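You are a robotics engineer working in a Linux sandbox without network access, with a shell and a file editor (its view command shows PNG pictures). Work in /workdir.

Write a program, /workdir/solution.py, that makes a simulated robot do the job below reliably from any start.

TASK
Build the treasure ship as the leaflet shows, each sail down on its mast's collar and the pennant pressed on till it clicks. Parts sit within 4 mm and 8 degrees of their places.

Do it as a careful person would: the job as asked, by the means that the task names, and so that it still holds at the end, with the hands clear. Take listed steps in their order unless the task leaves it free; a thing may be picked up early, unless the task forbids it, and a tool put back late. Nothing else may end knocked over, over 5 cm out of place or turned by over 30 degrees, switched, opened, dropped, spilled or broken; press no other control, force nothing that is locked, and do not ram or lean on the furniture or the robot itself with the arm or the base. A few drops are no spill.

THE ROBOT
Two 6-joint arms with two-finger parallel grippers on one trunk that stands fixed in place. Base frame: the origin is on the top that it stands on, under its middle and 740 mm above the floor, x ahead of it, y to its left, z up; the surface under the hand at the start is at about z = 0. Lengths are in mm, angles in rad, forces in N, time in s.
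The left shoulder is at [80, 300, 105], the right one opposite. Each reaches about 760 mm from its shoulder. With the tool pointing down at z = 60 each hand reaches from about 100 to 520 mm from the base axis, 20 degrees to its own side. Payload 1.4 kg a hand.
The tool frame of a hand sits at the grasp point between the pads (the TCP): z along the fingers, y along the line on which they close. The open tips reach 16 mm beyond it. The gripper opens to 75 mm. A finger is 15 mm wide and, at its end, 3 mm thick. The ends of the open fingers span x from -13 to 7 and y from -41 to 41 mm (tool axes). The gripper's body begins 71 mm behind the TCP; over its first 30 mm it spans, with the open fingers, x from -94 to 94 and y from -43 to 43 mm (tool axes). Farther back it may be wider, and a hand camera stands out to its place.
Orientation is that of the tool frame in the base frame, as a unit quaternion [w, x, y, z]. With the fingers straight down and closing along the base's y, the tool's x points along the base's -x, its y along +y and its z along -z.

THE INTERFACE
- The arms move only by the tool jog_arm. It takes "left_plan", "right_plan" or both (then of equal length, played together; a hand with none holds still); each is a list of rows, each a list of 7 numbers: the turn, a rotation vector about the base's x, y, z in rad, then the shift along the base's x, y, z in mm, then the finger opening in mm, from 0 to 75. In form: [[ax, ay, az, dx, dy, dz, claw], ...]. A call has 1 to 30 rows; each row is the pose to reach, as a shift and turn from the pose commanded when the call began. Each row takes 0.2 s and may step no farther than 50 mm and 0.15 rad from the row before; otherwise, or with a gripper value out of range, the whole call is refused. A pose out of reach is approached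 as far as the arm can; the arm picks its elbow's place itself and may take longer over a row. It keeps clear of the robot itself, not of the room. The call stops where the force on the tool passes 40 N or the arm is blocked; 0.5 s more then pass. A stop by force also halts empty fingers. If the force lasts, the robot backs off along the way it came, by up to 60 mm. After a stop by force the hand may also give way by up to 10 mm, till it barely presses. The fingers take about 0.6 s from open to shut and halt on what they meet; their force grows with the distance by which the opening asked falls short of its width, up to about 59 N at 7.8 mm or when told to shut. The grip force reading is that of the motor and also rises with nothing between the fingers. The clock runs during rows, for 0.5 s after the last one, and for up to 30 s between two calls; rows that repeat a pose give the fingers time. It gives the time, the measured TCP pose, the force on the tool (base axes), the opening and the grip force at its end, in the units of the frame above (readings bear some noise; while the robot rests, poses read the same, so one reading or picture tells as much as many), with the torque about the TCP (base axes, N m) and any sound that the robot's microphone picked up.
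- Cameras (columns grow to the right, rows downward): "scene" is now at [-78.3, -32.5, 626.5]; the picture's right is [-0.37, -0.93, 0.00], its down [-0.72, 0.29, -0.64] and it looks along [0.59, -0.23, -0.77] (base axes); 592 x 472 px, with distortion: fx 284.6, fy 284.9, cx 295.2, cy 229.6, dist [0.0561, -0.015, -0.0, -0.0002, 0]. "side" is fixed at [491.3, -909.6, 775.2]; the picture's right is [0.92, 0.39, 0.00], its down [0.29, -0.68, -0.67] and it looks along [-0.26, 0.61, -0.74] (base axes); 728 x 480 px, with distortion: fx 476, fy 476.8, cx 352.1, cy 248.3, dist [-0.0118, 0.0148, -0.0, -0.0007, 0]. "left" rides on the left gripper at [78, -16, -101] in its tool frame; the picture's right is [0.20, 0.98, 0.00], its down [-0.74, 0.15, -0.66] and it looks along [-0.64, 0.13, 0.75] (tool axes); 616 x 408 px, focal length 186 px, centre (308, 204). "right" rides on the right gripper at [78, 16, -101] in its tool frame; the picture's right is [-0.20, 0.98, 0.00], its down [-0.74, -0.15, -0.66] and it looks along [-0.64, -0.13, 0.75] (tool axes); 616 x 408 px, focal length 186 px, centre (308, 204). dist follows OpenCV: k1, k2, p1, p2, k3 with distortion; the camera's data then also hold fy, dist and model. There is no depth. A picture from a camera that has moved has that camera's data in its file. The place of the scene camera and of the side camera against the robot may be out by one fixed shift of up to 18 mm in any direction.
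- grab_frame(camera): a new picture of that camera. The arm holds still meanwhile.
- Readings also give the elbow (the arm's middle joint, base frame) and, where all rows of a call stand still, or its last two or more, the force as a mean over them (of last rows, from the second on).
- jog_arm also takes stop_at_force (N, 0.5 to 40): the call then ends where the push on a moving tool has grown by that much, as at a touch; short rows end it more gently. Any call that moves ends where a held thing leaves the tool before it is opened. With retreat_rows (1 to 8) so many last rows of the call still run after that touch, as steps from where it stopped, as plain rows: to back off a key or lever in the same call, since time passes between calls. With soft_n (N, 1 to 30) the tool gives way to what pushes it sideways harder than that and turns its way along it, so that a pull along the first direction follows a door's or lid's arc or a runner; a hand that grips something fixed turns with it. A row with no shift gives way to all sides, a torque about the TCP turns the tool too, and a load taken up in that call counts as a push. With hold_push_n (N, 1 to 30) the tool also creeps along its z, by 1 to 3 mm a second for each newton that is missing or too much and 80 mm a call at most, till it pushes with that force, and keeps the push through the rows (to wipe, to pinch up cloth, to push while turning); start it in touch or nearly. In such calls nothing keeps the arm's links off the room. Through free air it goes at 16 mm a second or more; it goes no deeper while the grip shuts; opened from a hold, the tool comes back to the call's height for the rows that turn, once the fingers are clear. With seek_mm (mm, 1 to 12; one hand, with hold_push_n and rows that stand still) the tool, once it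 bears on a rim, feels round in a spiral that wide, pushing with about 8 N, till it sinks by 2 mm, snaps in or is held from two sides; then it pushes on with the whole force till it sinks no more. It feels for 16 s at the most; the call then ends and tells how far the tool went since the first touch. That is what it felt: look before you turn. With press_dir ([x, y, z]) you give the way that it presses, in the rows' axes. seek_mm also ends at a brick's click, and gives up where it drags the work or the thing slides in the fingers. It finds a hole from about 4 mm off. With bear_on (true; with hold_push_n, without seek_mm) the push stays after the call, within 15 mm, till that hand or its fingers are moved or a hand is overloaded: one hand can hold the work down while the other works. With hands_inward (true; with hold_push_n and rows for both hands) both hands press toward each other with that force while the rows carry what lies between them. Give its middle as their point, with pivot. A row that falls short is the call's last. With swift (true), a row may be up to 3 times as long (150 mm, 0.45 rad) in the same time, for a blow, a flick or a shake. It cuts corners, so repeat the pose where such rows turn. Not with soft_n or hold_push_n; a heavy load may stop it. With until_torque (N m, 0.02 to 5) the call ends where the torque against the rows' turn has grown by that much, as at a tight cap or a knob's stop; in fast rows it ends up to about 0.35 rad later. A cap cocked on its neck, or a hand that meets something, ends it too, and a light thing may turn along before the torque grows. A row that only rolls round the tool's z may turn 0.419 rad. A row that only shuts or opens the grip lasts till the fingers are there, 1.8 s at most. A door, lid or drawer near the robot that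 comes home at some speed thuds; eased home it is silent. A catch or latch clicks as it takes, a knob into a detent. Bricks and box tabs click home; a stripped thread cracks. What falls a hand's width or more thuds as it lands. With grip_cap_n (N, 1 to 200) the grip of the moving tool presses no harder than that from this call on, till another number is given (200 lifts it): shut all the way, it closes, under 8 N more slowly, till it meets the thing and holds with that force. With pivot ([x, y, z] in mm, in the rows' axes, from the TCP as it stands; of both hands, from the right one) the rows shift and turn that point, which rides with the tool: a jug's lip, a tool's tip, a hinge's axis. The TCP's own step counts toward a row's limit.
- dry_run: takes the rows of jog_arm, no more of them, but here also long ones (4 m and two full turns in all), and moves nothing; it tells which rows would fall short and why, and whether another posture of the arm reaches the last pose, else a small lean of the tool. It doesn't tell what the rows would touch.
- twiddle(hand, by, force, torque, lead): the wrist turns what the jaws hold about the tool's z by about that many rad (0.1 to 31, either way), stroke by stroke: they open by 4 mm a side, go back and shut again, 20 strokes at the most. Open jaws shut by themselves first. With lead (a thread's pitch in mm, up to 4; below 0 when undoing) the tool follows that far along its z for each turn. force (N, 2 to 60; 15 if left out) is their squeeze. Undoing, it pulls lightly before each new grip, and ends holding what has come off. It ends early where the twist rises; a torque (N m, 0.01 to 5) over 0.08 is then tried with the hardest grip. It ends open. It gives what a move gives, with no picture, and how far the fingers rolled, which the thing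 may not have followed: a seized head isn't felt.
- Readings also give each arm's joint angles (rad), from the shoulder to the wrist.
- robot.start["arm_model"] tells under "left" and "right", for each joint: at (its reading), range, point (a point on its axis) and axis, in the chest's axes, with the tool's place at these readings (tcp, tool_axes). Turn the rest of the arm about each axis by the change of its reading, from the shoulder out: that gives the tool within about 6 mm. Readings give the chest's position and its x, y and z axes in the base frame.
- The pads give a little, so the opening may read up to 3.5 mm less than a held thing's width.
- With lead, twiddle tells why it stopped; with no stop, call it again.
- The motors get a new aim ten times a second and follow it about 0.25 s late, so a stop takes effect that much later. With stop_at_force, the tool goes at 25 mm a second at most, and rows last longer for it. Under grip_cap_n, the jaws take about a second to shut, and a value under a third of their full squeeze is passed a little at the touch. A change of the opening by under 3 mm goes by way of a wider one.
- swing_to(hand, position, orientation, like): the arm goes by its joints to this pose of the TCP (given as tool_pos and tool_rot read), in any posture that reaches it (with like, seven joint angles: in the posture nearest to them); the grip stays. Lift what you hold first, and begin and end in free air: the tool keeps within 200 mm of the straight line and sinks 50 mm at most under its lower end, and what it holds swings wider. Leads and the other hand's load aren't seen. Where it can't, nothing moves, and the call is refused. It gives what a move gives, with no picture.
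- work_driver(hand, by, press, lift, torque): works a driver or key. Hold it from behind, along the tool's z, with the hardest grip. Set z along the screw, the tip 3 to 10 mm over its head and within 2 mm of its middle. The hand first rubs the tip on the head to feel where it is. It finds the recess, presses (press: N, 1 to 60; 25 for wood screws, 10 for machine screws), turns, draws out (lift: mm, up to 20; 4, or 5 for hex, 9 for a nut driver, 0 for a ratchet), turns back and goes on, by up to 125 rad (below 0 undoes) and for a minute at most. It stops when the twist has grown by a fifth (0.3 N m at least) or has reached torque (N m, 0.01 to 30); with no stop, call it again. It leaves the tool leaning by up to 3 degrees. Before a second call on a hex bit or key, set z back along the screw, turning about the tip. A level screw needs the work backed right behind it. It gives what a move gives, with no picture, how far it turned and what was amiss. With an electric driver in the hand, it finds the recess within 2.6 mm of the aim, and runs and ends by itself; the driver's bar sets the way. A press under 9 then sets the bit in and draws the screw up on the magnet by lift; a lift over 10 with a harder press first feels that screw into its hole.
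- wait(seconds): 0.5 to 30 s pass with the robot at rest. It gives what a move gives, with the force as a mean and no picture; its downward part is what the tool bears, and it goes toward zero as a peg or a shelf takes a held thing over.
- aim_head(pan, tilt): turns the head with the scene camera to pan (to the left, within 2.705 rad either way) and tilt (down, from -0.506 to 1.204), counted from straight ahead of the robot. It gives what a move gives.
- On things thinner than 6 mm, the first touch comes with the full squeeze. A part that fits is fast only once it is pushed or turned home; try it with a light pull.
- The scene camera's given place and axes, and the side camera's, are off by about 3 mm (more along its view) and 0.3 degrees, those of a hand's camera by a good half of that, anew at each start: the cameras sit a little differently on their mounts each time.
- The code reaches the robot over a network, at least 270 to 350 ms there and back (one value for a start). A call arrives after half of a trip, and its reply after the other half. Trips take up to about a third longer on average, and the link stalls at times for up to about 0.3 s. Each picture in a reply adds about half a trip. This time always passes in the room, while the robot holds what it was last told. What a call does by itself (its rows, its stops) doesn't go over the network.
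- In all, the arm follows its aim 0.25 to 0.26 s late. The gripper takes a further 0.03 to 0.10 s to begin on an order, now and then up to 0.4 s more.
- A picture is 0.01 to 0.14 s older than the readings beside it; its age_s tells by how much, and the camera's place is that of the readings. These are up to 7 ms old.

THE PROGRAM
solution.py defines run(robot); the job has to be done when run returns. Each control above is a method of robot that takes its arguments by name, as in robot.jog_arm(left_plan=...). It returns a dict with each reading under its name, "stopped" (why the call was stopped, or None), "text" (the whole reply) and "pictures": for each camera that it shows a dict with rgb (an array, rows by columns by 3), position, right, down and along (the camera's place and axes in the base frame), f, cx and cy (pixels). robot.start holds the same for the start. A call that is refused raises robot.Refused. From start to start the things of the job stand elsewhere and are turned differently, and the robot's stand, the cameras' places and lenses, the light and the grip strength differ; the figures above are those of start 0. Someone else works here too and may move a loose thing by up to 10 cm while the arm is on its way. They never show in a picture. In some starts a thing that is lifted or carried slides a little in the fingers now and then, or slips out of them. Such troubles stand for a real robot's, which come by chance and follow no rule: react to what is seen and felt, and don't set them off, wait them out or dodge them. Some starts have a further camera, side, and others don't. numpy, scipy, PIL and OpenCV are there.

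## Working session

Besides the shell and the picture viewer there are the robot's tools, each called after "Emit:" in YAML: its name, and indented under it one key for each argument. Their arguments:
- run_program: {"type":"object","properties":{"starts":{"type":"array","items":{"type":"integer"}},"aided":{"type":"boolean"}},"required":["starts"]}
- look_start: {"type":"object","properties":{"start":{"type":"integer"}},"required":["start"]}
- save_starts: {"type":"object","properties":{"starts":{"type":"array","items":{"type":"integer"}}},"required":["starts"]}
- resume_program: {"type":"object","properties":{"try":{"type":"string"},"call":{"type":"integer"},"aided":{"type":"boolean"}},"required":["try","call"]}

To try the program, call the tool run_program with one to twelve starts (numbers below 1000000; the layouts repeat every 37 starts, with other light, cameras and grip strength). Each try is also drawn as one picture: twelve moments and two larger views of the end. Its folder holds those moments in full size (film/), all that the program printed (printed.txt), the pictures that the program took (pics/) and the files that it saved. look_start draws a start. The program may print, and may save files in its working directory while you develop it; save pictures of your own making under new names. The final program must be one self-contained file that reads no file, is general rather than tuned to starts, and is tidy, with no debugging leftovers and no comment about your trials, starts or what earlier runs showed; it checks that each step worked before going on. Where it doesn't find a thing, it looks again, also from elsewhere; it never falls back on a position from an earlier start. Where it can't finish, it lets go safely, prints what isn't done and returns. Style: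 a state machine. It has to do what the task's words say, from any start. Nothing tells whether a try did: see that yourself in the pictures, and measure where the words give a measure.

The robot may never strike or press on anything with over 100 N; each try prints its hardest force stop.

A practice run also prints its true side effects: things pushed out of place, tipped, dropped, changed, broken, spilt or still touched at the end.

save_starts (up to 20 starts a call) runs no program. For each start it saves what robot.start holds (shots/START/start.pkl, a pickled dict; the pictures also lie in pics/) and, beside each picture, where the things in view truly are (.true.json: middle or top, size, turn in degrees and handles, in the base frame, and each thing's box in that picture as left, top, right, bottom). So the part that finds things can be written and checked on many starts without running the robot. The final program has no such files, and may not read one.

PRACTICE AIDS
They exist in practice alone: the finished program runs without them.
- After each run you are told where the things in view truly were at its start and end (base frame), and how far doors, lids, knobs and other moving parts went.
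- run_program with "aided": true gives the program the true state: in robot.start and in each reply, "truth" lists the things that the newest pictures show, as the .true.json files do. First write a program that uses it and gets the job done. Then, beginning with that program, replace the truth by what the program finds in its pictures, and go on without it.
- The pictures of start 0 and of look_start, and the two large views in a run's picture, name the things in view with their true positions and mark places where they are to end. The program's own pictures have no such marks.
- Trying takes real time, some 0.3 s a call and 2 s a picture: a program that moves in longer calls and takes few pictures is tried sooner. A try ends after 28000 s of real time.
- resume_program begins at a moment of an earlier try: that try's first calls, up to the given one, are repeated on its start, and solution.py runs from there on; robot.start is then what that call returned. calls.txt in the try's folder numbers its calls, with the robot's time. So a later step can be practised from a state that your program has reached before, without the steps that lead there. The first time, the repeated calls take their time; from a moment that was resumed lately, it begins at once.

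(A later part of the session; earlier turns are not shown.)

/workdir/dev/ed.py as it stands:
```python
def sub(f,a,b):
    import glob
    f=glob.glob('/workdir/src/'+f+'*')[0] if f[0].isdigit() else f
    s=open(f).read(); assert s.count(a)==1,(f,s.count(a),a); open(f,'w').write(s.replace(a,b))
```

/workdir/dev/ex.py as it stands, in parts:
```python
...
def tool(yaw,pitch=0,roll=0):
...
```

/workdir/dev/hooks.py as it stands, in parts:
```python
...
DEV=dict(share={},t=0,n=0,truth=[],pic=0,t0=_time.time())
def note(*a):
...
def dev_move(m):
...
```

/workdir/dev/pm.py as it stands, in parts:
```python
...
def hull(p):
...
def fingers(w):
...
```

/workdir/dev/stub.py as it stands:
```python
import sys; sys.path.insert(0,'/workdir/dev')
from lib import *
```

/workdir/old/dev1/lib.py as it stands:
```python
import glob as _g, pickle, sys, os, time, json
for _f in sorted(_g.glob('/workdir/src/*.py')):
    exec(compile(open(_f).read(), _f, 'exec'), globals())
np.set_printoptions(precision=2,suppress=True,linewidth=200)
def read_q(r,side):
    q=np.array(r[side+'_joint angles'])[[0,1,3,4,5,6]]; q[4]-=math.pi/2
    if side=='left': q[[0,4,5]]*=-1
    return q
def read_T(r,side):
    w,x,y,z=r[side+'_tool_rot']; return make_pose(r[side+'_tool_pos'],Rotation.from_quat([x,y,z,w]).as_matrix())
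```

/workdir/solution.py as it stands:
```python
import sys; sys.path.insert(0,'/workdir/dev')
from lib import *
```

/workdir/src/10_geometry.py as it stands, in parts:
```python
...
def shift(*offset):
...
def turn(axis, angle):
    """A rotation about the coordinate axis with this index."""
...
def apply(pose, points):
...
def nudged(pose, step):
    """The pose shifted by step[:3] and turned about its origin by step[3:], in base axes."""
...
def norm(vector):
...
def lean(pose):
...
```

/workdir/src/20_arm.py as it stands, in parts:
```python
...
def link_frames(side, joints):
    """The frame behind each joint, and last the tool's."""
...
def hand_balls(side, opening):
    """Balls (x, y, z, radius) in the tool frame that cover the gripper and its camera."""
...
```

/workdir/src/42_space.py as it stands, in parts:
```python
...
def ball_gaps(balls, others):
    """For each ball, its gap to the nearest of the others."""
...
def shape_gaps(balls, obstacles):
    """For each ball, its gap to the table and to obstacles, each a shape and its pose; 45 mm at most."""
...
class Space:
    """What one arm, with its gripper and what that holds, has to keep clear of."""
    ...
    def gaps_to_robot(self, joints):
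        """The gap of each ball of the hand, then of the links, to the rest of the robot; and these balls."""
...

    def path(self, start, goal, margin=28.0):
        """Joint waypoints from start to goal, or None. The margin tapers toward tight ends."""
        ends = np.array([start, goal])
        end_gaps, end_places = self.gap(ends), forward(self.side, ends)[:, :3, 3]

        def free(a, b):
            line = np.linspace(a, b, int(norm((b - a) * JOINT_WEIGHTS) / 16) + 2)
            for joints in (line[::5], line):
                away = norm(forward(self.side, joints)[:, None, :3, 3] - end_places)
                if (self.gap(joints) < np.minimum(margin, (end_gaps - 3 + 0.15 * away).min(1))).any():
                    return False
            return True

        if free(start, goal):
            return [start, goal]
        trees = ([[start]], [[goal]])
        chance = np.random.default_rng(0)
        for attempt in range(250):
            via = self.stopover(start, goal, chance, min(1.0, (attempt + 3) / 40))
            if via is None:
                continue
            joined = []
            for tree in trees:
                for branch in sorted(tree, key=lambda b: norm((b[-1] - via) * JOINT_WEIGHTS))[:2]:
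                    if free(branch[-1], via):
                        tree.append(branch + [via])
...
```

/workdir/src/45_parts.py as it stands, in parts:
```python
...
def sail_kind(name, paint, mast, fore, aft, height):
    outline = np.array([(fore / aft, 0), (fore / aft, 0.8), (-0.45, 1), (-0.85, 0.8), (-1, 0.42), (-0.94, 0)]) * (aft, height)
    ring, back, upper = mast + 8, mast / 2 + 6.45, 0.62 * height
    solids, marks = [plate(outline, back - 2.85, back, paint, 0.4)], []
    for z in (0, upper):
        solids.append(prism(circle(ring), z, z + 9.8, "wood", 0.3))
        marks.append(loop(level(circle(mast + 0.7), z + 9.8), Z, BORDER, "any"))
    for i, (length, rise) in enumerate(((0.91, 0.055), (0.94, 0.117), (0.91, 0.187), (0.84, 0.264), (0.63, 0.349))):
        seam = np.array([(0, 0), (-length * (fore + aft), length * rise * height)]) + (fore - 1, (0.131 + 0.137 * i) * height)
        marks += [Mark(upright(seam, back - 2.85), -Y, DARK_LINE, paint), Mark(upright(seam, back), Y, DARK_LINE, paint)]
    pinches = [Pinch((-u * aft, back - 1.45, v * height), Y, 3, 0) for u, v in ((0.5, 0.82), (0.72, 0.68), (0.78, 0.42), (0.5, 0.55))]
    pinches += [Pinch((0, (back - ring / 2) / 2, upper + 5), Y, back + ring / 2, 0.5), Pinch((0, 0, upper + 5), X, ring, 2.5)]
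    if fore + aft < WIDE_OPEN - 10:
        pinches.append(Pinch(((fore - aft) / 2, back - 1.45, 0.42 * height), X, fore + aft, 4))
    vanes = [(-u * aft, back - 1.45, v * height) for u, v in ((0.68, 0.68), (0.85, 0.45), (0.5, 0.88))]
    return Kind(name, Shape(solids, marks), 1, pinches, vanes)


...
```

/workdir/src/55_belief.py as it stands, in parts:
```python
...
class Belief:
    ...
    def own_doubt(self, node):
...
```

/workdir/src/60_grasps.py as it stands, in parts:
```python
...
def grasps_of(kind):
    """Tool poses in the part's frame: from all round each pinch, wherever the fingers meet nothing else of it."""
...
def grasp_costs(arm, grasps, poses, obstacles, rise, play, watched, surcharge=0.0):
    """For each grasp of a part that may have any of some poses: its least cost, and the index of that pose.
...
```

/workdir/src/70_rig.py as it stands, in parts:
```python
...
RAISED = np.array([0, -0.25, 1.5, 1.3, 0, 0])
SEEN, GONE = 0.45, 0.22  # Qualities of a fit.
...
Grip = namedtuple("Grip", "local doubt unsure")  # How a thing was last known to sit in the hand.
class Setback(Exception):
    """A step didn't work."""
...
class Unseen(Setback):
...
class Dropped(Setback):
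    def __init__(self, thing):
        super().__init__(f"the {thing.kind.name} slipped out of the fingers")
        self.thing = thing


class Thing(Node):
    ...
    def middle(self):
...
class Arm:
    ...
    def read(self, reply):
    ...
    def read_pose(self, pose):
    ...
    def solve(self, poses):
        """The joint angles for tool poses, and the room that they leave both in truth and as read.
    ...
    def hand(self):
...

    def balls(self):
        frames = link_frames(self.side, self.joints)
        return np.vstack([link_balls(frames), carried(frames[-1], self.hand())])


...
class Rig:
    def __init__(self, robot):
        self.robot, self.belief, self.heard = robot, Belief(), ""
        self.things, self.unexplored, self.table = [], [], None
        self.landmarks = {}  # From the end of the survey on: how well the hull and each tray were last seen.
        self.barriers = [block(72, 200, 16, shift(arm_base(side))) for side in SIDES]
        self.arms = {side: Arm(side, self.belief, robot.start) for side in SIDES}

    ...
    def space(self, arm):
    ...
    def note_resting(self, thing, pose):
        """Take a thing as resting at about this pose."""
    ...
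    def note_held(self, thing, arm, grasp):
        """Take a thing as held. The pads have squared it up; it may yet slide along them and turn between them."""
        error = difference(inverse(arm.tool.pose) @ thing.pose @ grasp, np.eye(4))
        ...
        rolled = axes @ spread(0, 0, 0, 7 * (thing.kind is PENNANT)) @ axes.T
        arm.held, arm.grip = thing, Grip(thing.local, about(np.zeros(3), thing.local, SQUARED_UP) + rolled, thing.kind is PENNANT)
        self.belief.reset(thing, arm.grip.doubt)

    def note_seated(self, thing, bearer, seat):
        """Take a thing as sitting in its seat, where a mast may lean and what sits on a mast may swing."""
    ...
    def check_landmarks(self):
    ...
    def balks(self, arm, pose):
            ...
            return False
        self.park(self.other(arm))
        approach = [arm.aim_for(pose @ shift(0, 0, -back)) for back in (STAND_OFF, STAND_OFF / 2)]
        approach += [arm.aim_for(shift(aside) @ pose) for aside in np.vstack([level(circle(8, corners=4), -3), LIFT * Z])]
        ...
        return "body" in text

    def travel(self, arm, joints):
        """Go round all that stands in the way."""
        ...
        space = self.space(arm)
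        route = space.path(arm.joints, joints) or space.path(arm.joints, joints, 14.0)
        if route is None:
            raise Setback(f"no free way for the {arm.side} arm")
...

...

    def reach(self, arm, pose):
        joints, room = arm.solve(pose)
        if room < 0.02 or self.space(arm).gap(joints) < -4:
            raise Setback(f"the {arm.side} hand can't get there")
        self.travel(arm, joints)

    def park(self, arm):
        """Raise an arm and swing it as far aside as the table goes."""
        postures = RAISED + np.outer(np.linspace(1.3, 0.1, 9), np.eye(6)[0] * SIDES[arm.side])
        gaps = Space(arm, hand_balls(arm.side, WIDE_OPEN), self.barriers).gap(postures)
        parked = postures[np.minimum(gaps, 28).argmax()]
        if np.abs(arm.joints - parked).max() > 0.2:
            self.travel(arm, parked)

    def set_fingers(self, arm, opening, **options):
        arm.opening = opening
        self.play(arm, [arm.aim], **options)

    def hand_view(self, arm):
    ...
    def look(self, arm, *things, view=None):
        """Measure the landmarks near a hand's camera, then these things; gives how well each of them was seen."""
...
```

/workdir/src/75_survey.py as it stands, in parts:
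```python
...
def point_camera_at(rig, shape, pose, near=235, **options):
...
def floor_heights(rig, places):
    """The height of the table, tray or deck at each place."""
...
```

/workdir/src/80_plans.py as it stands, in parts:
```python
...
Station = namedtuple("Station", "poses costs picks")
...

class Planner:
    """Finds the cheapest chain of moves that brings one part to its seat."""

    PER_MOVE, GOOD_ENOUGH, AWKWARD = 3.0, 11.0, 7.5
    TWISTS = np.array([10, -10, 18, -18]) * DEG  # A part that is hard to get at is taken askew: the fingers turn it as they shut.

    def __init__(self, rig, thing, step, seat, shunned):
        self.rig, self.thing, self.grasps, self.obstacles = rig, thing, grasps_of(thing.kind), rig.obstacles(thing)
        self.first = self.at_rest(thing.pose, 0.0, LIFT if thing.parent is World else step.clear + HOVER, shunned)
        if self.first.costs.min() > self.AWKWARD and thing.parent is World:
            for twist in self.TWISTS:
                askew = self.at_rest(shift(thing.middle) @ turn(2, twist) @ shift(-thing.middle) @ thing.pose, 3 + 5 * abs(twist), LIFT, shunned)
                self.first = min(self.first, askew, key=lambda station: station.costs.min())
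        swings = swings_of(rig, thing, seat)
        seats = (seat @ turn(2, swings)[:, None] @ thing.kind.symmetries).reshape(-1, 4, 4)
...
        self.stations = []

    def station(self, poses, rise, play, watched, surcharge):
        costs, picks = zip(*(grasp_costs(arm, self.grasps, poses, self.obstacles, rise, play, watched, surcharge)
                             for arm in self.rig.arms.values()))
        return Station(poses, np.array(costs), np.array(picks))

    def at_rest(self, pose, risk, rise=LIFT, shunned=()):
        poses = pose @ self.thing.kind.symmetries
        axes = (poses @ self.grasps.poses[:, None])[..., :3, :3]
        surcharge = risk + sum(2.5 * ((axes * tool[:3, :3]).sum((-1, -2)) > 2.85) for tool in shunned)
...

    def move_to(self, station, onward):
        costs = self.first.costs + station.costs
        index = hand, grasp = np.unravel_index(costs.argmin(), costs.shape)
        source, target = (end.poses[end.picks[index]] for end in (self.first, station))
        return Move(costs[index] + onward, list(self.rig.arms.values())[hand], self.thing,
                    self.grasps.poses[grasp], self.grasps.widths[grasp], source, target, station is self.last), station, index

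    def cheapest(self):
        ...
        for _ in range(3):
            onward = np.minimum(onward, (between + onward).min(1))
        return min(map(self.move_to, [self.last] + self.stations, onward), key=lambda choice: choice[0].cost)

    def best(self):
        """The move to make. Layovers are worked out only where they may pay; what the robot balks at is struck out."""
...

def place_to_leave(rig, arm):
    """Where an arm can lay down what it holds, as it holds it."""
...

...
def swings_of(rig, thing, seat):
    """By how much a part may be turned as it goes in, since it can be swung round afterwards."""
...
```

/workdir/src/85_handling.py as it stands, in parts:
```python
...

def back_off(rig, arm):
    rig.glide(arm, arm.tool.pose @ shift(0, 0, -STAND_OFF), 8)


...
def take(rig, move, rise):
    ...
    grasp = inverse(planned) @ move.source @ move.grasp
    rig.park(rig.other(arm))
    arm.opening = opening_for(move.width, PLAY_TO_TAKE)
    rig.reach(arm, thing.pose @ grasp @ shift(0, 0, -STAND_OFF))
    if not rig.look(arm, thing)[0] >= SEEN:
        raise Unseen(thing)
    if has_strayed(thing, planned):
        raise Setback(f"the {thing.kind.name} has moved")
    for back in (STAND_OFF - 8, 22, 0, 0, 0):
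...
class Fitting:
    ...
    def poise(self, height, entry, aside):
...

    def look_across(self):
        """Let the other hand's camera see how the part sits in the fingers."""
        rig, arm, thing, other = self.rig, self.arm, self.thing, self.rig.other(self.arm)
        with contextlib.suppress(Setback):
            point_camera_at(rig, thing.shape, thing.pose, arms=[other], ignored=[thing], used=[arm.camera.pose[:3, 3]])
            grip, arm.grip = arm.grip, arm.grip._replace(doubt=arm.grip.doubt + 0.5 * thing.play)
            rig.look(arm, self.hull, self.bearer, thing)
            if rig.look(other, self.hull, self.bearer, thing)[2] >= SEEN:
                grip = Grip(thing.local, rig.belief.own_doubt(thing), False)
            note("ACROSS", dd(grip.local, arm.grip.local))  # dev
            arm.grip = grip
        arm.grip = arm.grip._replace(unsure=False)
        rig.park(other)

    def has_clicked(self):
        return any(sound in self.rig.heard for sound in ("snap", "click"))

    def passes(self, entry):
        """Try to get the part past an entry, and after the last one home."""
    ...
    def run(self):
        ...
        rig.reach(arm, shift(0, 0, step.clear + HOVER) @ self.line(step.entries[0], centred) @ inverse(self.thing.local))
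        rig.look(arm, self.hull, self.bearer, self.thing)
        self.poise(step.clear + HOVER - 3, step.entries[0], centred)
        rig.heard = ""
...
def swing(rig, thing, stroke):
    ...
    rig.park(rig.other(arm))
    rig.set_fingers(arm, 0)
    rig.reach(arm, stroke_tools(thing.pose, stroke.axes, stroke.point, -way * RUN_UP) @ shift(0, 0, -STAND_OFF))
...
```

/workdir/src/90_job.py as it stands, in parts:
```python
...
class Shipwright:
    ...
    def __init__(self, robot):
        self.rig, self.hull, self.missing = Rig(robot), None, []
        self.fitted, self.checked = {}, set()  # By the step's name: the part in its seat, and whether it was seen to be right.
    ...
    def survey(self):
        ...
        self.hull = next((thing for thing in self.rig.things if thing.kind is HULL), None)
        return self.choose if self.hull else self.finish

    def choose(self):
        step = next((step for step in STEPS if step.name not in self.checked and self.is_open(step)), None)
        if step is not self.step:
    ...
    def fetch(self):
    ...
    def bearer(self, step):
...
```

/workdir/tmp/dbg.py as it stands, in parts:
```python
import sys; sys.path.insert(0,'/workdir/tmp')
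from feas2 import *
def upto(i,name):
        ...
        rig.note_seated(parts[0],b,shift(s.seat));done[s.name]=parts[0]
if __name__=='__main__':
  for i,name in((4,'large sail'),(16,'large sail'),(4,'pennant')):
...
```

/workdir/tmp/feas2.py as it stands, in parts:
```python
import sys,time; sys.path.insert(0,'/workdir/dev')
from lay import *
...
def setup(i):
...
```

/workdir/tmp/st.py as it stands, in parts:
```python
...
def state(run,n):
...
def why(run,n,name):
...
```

```bash
cd /workdir; cat > tmp/e.py <<'EOF'
import sys; sys.path.insert(0,'/workdir/dev')
from ed import sub
s=open('/workdir/src/70_rig.py').read()
a=s.index("    def reach(self"); b=s.index("    def set_fingers(")
s=s[:a]+'''    def reach(self, arm, pose):
        """Get the other arm out of the way, then travel to a pose."""
        joints, room = arm.solve(pose)
        self.park(self.other(arm), arm.balls(joints))
        if room < 0.02 or self.space(arm).gap(joints) < -4:
            raise Setback(f"the {arm.side} hand can't get there")
        self.travel(arm, joints)

    def park(self, arm, shunned=NO_BALLS):
        """Raise an arm, swing it as far aside as the table goes, and fold it as far as needed to keep clear of some balls."""
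        swings = np.outer(np.linspace(1.3, 0.1, 9), np.eye(6)[0] * SIDES[arm.side])
        postures = np.vstack([RAISED + swings - fold * np.array([0, 0.2, 0.17, 0, 0, 0]) for fold in range(3)])
        gaps = Space(arm, np.vstack([hand_balls(arm.side, WIDE_OPEN), arm.hand()]), self.barriers, shunned + (0, 0, 0, 40)).gap(postures)
        parked = postures[np.minimum(gaps, 28).argmax()]
        if np.abs(arm.joints - parked).max() > 0.15:
            self.travel(arm, parked)

'''+s[b:]
open('/workdir/src/70_rig.py','w').write(s)
sub('70','''    def balls(self):
        frames = link_frames(self.side, self.joints)''','''    def balls(self, joints=None):
        frames = link_frames(self.side, self.joints if joints is None else joints)''')
sub('70','''        self.park(self.other(arm))
        approach''','''        self.park(self.other(arm), arm.balls(arm.solve(pose)[0]))
        approach''')
sub('70','+ rolled, thing.kind is PENNANT)','+ rolled, thing.kind in (PENNANT, RUDDER))')
sub('75','rig.park(rig.other(arm))\n    rig.travel(arm, joints)','rig.park(rig.other(arm), arm.balls(joints))\n    rig.travel(arm, joints)')
sub('85','''    rig.park(rig.other(arm))
    arm.opening''','''    arm.opening''')
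sub('85','''    rig.park(rig.other(arm))
    rig.set_fingers(arm, 0)''','''    rig.set_fingers(arm, 0)''')
sub('85','''    if not rig.look(arm, thing)[0] >= SEEN:
        raise Unseen(thing)
    if has_strayed''','''    if not rig.look(arm, thing)[0] >= SEEN:
        raise Unseen(thing)
    rig.check_landmarks()
    if has_strayed''')
sub('85','''        back_off(rig, arm)
        raise Unseen(thing)
    thing.local''','''        back_off(rig, arm)
        raise Dropped(thing)
    thing.local''')
sub('70','slipped out of the fingers','has got away from the fingers')
s=open('/workdir/src/85_handling.py').read()
a=s.index("    def look_across(self"); b=s.index("    def has_clicked(")
s=s[:a]+'''    def look_across(self):
        """Let the other hand's camera see how the part sits in the fingers."""
        rig, arm, thing, other = self.rig, self.arm, self.thing, self.rig.other(self.arm)
        grip = arm.grip = arm.grip._replace(unsure=False)
        try:
            point_camera_at(rig, thing.shape, thing.pose, arms=[other], ignored=[thing], used=[arm.camera.pose[:3, 3]])
        except Setback:
            return
        arm.grip = grip._replace(doubt=grip.doubt + 0.5 * thing.play)
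        own, across = (rig.look(looker, self.hull, self.bearer, thing)[2] for looker in (arm, other))
        arm.grip = Grip(thing.local, rig.belief.own_doubt(thing), False) if across >= SEEN else grip
        note("ACROSS", dd(arm.grip.local, grip.local))  # dev
        thing.local = arm.grip.local
        rig.park(other, arm.balls())
        if across < SEEN - 0.1 and not own > SEEN + 0.1:
            raise Setback(f"the {thing.kind.name} isn't held as it should be")

'''+s[b:]
open('/workdir/src/85_handling.py','w').write(s)
sub('85','''        rig.look(arm, self.hull, self.bearer, self.thing)
        self.poise(''','''        if not rig.look(arm, self.hull, self.bearer, self.thing)[2] >= SEEN:
            arm.grip = arm.grip._replace(unsure=True)
        self.poise(''')
# planner
s=open('/workdir/src/80_plans.py').read()
a=s.index("class Planner"); b=s.index("    def move_to(")
s=s[:a]+'''class Planner:
    """Finds the cheapest chain of moves that brings one part to its seat, or, if more is to be built first, to a place to wait."""

    PER_MOVE, GOOD_ENOUGH, AWKWARD = 3.0, 11.0, 7.5
    TWISTS = np.array([10, -10, 18, -18]) * DEG

    def __init__(self, rig, thing, step, seat, shunned, built_first=()):
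        self.rig, self.thing, self.grasps, self.obstacles = rig, thing, grasps_of(thing.kind), rig.obstacles(thing)
        self.first, self.stations, self.waits = self.start(step, shunned), [], bool(built_first)
        self.obstacles += built_first
        swings = swings_of(rig, thing, seat)
        seats = (seat @ turn(2, swings)[:, None] @ thing.kind.symmetries).reshape(-1, 4, 4)
        self.last = self.station(seats, step.clear + HOVER, PLAY_TO_LEAVE, apply(seat, step.entries[0] * Z), 0.8 * np.abs(swings))

    def station(self, poses, rise, play, watched, surcharge):
        costs, picks = zip(*(grasp_costs(arm, self.grasps, poses, self.obstacles, rise, play, watched, surcharge)
                             for arm in self.rig.arms.values()))
        return Station(poses, np.array(costs), np.array(picks))

    def at_rest(self, pose, risk, rise=LIFT, shunned=()):
        poses = pose @ self.thing.kind.symmetries
        axes = (poses @ self.grasps.poses[:, None])[..., :3, :3]
        surcharge = risk + sum(2.5 * ((axes * tool[:3, :3]).sum((-1, -2)) > 2.85) for tool in shunned)
        return self.station(poses, rise, PLAY_TO_TAKE, apply(pose, self.thing.shape.middle), surcharge)

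    def start(self, step, shunned):
        """Where the part is now. If it is hard to get at, it is taken askew: the fingers turn it as they shut."""
        thing = self.thing
        choices = [self.at_rest(thing.pose, 0.0, LIFT if thing.parent is World else step.clear + HOVER, shunned)]
        if choices[0].costs.min() > self.AWKWARD and thing.parent is World:
            askew = shift(thing.middle) @ turn(2, self.TWISTS) @ shift(-thing.middle) @ thing.pose
            choices += [self.at_rest(pose, 3 + 5 * abs(twist), LIFT, shunned) for pose, twist in zip(askew, self.TWISTS)]
        return min(choices, key=lambda station: station.costs.min())

'''+s[b:]
open('/workdir/src/80_plans.py','w').write(s)
sub('80','''        return min(map(self.move_to''','''        onward[0] = np.inf if self.waits else 0
        return min(map(self.move_to''')
sub('80','''def place_to_leave(''','''def seat_of(step, hull):
    bearers = [other for other in STEPS if other.name == step.bearer]
    return (seat_of(bearers[0], hull) if bearers else hull.pose) @ shift(step.seat)


def plan_early_move(rig, thing, step, hull, shunned):
    """A move that brings a part out of a place where the ship would be in the way by the time of its step; else None."""
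    earlier = STEPS[:STEPS.index(step)]
    built = [(other.kind.shape, seat_of(other, hull)) for other in earlier]
    obstacles = built + rig.obstacles(thing, *(part for part in rig.things if any(part.kind is other.kind for other in earlier)))
    poses = thing.pose @ thing.kind.symmetries
    costs = [grasp_costs(arm, grasps_of(thing.kind), poses, obstacles, LIFT, PLAY_TO_TAKE, thing.middle)[0] for arm in rig.arms.values()]
    if np.isfinite(costs).sum() > 2:
        return None
    move = Planner(rig, thing, step, seat_of(step, hull), shunned, built).best()
    return move if np.isfinite(move.cost) else None


def place_to_leave(''')
sub('90','''        return self.choose if self.hull else self.finish

    def choose(self):
''','''        self.loose = [thing for thing in self.rig.things if thing.kind.vanes or thing.kind in MASTS]
        return self.choose if self.hull else self.finish

    def gather(self):
        """Before building, bring out a part that no hand would get at past the masts."""
        thing = self.loose[-1]
        self.step = [step for step in STEPS if step.kind is thing.kind][-1]
        self.moves[self.step] += 1
        if thing in self.rig.things and self.moves[self.step] <= 4:
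            self.move = plan_early_move(self.rig, thing, self.step, self.hull, self.shunned)
            if self.move:
                dev_move(self.move)  # dev
                return self.fetch
        self.loose.pop()
        return self.choose

    def choose(self):
        if self.loose:
            return self.gather
''')
sub('90','self.rig, self.hull, self.missing = Rig(robot), None, []','self.rig, self.hull, self.missing, self.loose = Rig(robot), None, [], []')
sub('45','''    pinches += [Pinch((0, (back - ring / 2) / 2, upper + 5), Y, back + ring / 2, 0.5), Pinch((0, 0, upper + 5), X, ring, 2.5)]''',
'''    pinches += [Pinch((0, (back - ring / 2) / 2, upper + 5), Y, back + ring / 2, 0.5), Pinch((0, 0, 5), X, ring, 5)]
    pinches += [Pinch((0, 0, upper + 5), turn(2, a * DEG)[:3, 0], ring, 2.5 + abs(a) / 10) for a in (0, -15, 15)]''')
EOF
python tmp/e.py; cat > tmp/feas3.py <<'EOF'
import sys; sys.path.insert(0,'/workdir/tmp')
os_=__import__('os');os_.environ['SEED']='2'
from dbg import *
def case(seed):
    g=np.random.default_rng(seed);i=g.integers(37);s=STEPS[[1,2,3,4,5,8,7,10,11,12][seed%10]]
    rig,s,b,parts=upto(i,s.name);th=parts[0];k=th.kind
    rests=k.rests[k in (RUDDER,LARGE_SAIL)+MASTS:]
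    if k is RUDDER: rests=[r for r in rests if abs(r[2,1])>.9]
    ri=(seed//10)%len(rests);rest=rests[ri]
    for _ in range(500):
        p=th.pose[:3,3]+g.uniform()*(b.pose[:3,3]-th.pose[:3,3])+g.normal(0,60,3);p[2]=0
        pose=shift(p)@turn(2,g.uniform(0,6.28))@rest;P=apply(pose,k.shape.points);h=floor_heights(rig,P)
        if h.min()!=h.max() or h[0]>10: continue
        pose=shift(0,0,h[0])@pose;P=apply(pose,k.shape.points)+1.5*Z
        if shape_gaps(np.insert(P,3,0,axis=1),rig.obstacles(th)).min()>.5 and ball_gaps(np.insert(P,3,0,axis=1),FIXED_BALLS).min()>0: break
    rig.note_resting(th,pose)
    return i,rig,s,b,th,ri
if __name__=='__main__':
  for seed in map(int,sys.argv[1:]):
    t0=time.time()
    try: i,rig,s,b,th,ri=case(seed)
    except IndexError: continue
    p=Planner(rig,th,s,b.pose@shift(s.seat),[]);m=p.best()
    print(th.kind.name.replace(' ','_'),ri,'%.0f'%(lean(th.pose)/DEG),'seed',seed,th.middle[:2].round(),np.isfinite(p.first.costs).sum(),'%.0f'%m.cost,'%.0fs'%(time.time()-t0),flush=True)
EOF
(python tmp/feas3.py $(seq 0 59) > tmp/f1.txt 2>&1 & python tmp/feas3.py $(seq 60 119) > tmp/f2.txt 2>&1; wait); sort tmp/f1.txt tmp/f2.txt | awk '{k=$1" "$2" ("$3")"; if(k!=p) printf "\n%s:",k; p=k; if($(NF-1)=="inf") printf " INF[s%s n%s]",$5,$(NF-2); else printf " %s",$(NF-1)}'
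```

```text
Still running in the background as job /tmp/bash_jobs.1000/30a47e131ced (pid 6402).
```

```bash
cat /tmp/bash_jobs.1000/30a47e131ced/stdout; cat /workdir/tmp/f1.txt /workdir/tmp/f2.txt | awk '{print $NF+0, $1}' | sort -rn | head -3
```

```text
barrel 0 (0): 5 4 4 4 5 4
barrel 1 (90): 10 12 20 21 22 15
cabin 0 (0): 5 4 4
cabin 1 (90): INF[s12 n0] 10 19
cabin 2 (90): 12 9 25
cabin 3 (180): 30 27 27
chest 0 (0): 11 5
chest 1 (90): 40 22
chest 2 (90): 13 14
chest 3 (113): 40 34
chest 4 (170): 43 32
chest 5 (146): 43 32
large_sail 0 (90): INF[s108 n0] INF[s28 n0] INF[s48 n0] INF[s68 n0] INF[s8 n0] INF[s88 n0]
large_sail 1 (90): 32 11 12 19 12 14
pennant 0 (0): 14 13
pennant 1 (33): 10 6
pennant 2 (90): INF[s29 n0] INF[s89 n2]
pennant 3 (90): INF[s39 n3] INF[s99 n5]
pennant 4 (90): 30 INF[s49 n0]
pennant 5 (180): INF[s119 n135] INF[s59 n40]
roof 0 (0): 5 5 5 9
roof 1 (151): INF[s103 n178] INF[s13 n44] INF[s43 n180] INF[s73 n154]
roof 2 (180): INF[s113 n376] INF[s23 n194] INF[s53 n298] INF[s83 n258]
rudder 0 (90): INF[s104 n7] INF[s24 n1] INF[s4 n3] INF[s44 n6] INF[s64 n9] INF[s84 n1]
rudder 1 (90): INF[s114 n5] INF[s14 n2] INF[s34 n3] INF[s54 n1] INF[s74 n5] INF[s94 n2]
short_mast 0 (92): 11 27 19 12 21 12 16 16 17 12 23 21
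small_sail 0 (0): 7 6 5 11
small_sail 1 (90): INF[s107 n0] INF[s17 n0] INF[s47 n0] INF[s77 n0]
small_sail 2 (90): 16 24 30 32
tall_mast 0 (92): 27 11 13 11 16 22 28 INF[s6 n0] 15 15 19 2643 chest
32 chest
31 chest
```

```bash
cd /workdir; python build.py; (python -m pyflakes solution.py || python -m pylint -E solution.py) 2>&1 | head; cp dev/stub.py solution.py; cat > tmp/mock.py <<'EOF'
# runs the state machine after the survey against a perfect mock robot
import sys; sys.path.insert(0,'/workdir/tmp')
from feas2 import *
import lib
def mock(i):
    rig=setup(i);del rig.balks;job=Shipwright(rig.robot);job.rig=rig;job.hull=[t for t in rig.things if t.kind is HULL][0]
    rig.landmarks={t:SEEN for t in rig.things if t.kind in LANDMARKS}
    for t in rig.things:
        if t.kind is RUDDER: rig.note_resting(t,t.pose)
    start=rig.robot.start;W={'left':75,'right':75}
    class R:
        Refused=ZeroDivisionError
        def jog_arm(**k):
            side='left' if 'left_plan' in k else 'right';arm=rig.arms[side];row=np.array(k[side+'_plan'][-1]);p=nudged(arm.command,np.roll(row[:6],3));DEV['n']+=1
            W[side]=job.move.width if 'grip_cap_n' in k or arm.held else row[6]
            if arm.held:
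                arm.read_pose(p);p=shift(0,0,max(0,job.move.target[2,3]-arm.held.pose[2,3])*(norm((job.move.target-arm.held.pose)[:2,3])<20))@p
            x,y,z,w=Rotation.from_matrix(p[:3,:3]).as_quat()
            return {side+'_tool_rot':(w,x,y,z),side+'_tool_pos':p[:3,3],side+'_grip_width':W[side],'text':'snap','stopped':None}
        def dry_run(**k):
            assert len(list(k.values())[0])<=30;note('dry');return {'text':'ok'}
    rig.robot=R
    def look(arm,*things,view=None): return [.8]*len(things)
    rig.look=look
    job.loose=[t for t in rig.things if t.kind.vanes or t.kind in MASTS];job.survey=job.choose
    return job
if __name__=='__main__':
    lib.dev_save=lambda *a:None
    os.makedirs('m'+sys.argv[1],exist_ok=True);job=mock(int(sys.argv[1]));os.chdir('m'+sys.argv[1]);open('log.txt','w');job.run()
EOF
(python tmp/mock.py 9 & python tmp/mock.py 4; wait) 2>&1 | tail -30; grep -hE "=====|SETB|dry|ACROSS" tmp/m9/log.txt | cut -c1-150 | head -8;  grep -hE "=====|SETB|dry|ACROSS" tmp/m4/log.txt | cut -c1-150 | tail -5
```

```text
python3.13: No module named pyflakes
python3.13: No module named pylint
The ship is built.
258 59 59 189
lay_down: no free way for the right arm
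recover: no free way for the right arm
recover: no free way for the right arm
recover: no free way for the right arm
recover: no free way for the right arm
recover: no free way for the right arm
recover: no free way for the right arm
recover: no free way for the right arm
recover: no free way for the right arm
recover: no free way for the right arm
recover: no free way for the right arm
Not done: pennant
248 72 72 196
1/0 dry
1/0 ===== move small sail right cost 32.2 w 16.0 at [  0.  -13.3  47.6] [0.  0.9 0.5] pitch [30, 30] from [437. -27.  10.] to [136.   4.  10.] 0
15/0 ===== move barrel left cost 4.0 w 20 at [-1.5  0.  32. ] [ 0.  0. -1.] pitch [0, 0] from [138. 547.   0.] LAST [378.  58.  30.] 61
30/0 ===== move barrel left cost 4.5 w 20 at [-4.   0.  31.3] [ 0.3  0.  -1. ] pitch [15, 15] from [450. 533.   8.] LAST [338.  57.  30.] 1
44/0 dry
44/0 ===== move chest left cost 5.2 w 40 at [ 1.5  0.  29. ] [ 0.  0. -1.] pitch [0, 0] from [145. 178.   0.] LAST [357. 126.  30.] 91
58/0 ===== move cabin left cost 4.5 w 42 at [ 0.   4.  25.3] [ 0.  -0.3 -1. ] pitch [15, 15] from [255. 188.   0.] LAST [356. 181.  40.] 91
72/0 ===== move roof left cost 5.0 w 48 at [ 0.   1.5 21. ] [ 0.  0. -1.] pitch [0, 0] from [276. 432.   8.] LAST [356. 181.  60.] 91
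248/0 SETBACK no free way for the right arm
248/0 SETBACK no free way for the right arm
248/0 SETBACK no free way for the right arm
248/0 SETBACK no free way for the right arm
248/0 SETBACK no free way for the right arm
```

```bash
cd /workdir; grep -hE "=====" tmp/m4/log.txt | cut -c1-150 | tail -1; cat > tmp/t.py <<'EOF'
import sys; sys.path.insert(0,'/workdir/tmp')
from mock import *
lib.dev_save=lambda *a:None
job=mock(4);rig=job.rig;job.loose=[]
for s in STEPS[:-1]:
    th=[t for t in rig.things if t.kind is s.kind and t not in job.fitted.values()][0];rig.note_seated(th,job.bearer(s),shift(s.seat));job.fitted[s.name]=th;job.checked.add(s.name)
job.choose();job.fetch();m=job.move;arm=m.arm;sp=rig.space(arm)
goal=arm.solve(shift(0,0,LIFT)@m.target@m.grasp)[0]
np.set_printoptions(precision=2)
print(arm.joints,goal,len(sp.hand))
L=np.linspace(arm.joints,goal,25);g=sp.gaps(L);print(g.min(1).round(),g.argmin(1),sp.gaps_to_robot(L)[0].min(1).round())
for mg in (28,14,7): t=time.time();print(mg,sp.path(arm.joints,goal,mg) is not None,time.time()-t)
EOF
python tmp/t.py
```

```text
241/0 ===== move pennant left cost 21.8 w 16 at [ 9.1 -9.1 20.8] [-0.5  0.5 -0.7] pitch [45, 45] from [ 128. -250.    0.] to [127.  60.   0.] 180
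[-1.34  0.64  1.37  0.46  0.44  0.49] [-1.59 -0.54  2.62  0.46 -0.53 -0.63] 101
[ 6. 10. 16. 23. 31. 39. 45. 45. 45. 42. 36. 33. 32. 32. 34. 33. 30. 29. 30. 33. 37. 41. 39. 34. 29.] [ 61  61  61  61  61  95   0   0   0  83  83  83  83  83  83  71  71  71  71  71  71 112  86  95  89] [ 6. 10. 16. 23. 31. 40. 50. 58. 49. 42. 36. 33. 32. 32. 34. 33. 30. 29. 30. 33. 37. 41. 43. 46. 50.]
28 True 0.010505199432373047
14 True 0.010374307632446289
7 True 0.010326862335205078
```

```bash
cd /workdir; cat > tmp/e.py <<'EOF'
import sys; sys.path.insert(0,'/workdir/dev')
from ed import sub
s=open('/workdir/src/70_rig.py').read()
a=s.index("    def park(self"); b=s.index("    def set_fingers(")
s=s[:a]+'''    def park(self, arm, goal=None):
        """Raise an arm and swing it as far aside as the table goes, clear of the other arm and of that one's goal."""
        swings, other = np.outer(np.linspace(1.3, 0.1, 9), np.eye(6)[0] * SIDES[arm.side]), self.other(arm)
        postures = np.vstack([RAISED + swings - fold * np.array([0, 0.2, 0.17, 0, 0, 0]) for fold in range(3)])
        hand = np.vstack([hand_balls(arm.side, WIDE_OPEN), arm.hand()])
        to_room = np.minimum(Space(arm, hand, self.barriers).gap(postures), 28)
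        to_other = np.minimum(Space(arm, hand, [], np.vstack([other.balls(), other.balls(goal)]) + (0, 0, 0, 40)).gaps(postures), 28)
        parked = postures[(to_room + to_other.mean(1) + 0.1 * to_other.min(1)).argmax()]
        if np.abs(arm.joints - parked).max() > 0.15:
            self.travel(arm, parked)

'''+s[b:]
open('/workdir/src/70_rig.py','w').write(s)
sub('70','self.park(self.other(arm), arm.balls(joints))','self.park(self.other(arm), joints)')
sub('70','self.park(self.other(arm), arm.balls(arm.solve(pose)[0]))','self.park(self.other(arm), arm.solve(pose)[0])')
sub('75','rig.park(rig.other(arm), arm.balls(joints))','rig.park(rig.other(arm), joints)')
sub('85','rig.park(other, arm.balls())','rig.park(other)')
sub('70','''        route = space.path(arm.joints, joints) or space.path(arm.joints, joints, 14.0)
''','''        route = next(filter(None, (space.path(arm.joints, joints, margin, self.chance) for margin in (28, 14, 8))), None)
''')
sub('70','self.robot, self.belief, self.heard = robot, Belief(), ""','self.robot, self.belief, self.heard, self.chance = robot, Belief(), "", np.random.default_rng(0)')
sub('42','def path(self, start, goal, margin=28.0):','def path(self, start, goal, margin, chance):')
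sub('42','''        chance = np.random.default_rng(0)
''','')
EOF
python tmp/e.py; (python tmp/mock.py 28 & python tmp/mock.py 4; wait; python tmp/mock.py 2 & python tmp/mock.py 36; wait) 2>&1 | tail -30; for i in 4 28 36; do grep -hE "=====.*pennant|SETB|ACROSS" tmp/m$i/log.txt | cut -c1-150 | tail -5; done
```

```text
The ship is built.
283 56 56 196
The ship is built.
264 57 57 192
The ship is built.
285 58 58 190
The ship is built.
280 70 70 193
84/0 ACROSS [0. 0. 0. 0. 0. 0.]
244/0 ===== move pennant left cost 21.8 w 16 at [ 9.1 -9.1 20.8] [-0.5  0.5 -0.7] pitch [45, 45] from [ 128. -250.    0.] to [127.  60.   0.] 180
261/0 ===== move pennant right cost 6.1 w 16 at [ 6.1 -1.6 22.9] [-0.5  0.1 -0.9] pitch [30, 30] from [127.  60.   0.] LAST [338. -12. 206.] -102
273/0 ACROSS [0. 0. 0. 0. 0. 0.]
83/0 ACROSS [0. 0. 0. 0. 0. 0.]
231/0 ===== move pennant right cost 23.0 w 42 at [-13.   -3.7  26.4] [ 0.   0.5 -0.9] pitch [30, 30] from [ 127. -219.    0.] to [ 193. -576.    0.] 1
244/0 ===== move pennant right cost 6.2 w 16 at [ 8.1  0.  21. ] [-0.7  0.  -0.7] pitch [45, 45] from [ 193. -576.    0.] LAST [196. -70. 206.] -146
253/0 ACROSS [0. 0. 0. 0. 0. 0.]
89/0 ACROSS [0. 0. 0. 0. 0. 0.]
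253/0 ===== move pennant right cost 17.4 w 16 at [-1.1 -0.3 25. ] [ 0.2  0.1 -1. ] pitch [15, 15] from [ 183. -308.    4.] to [ 267. -533.    0.] 180
266/0 ===== move pennant right cost 5.8 w 16 at [ 5.5 -3.1 22.9] [-0.4  0.3 -0.9] pitch [30, 30] from [ 267. -533.    0.] LAST [348. -65. 206.] -96
275/0 ACROSS [0. 0. 0. 0. 0. 0.]
```

```bash
cd /workdir; cat solution.py; cp -r src old/src_019
```

```text
import sys; sys.path.insert(0,'/workdir/dev')
from lib import *
```

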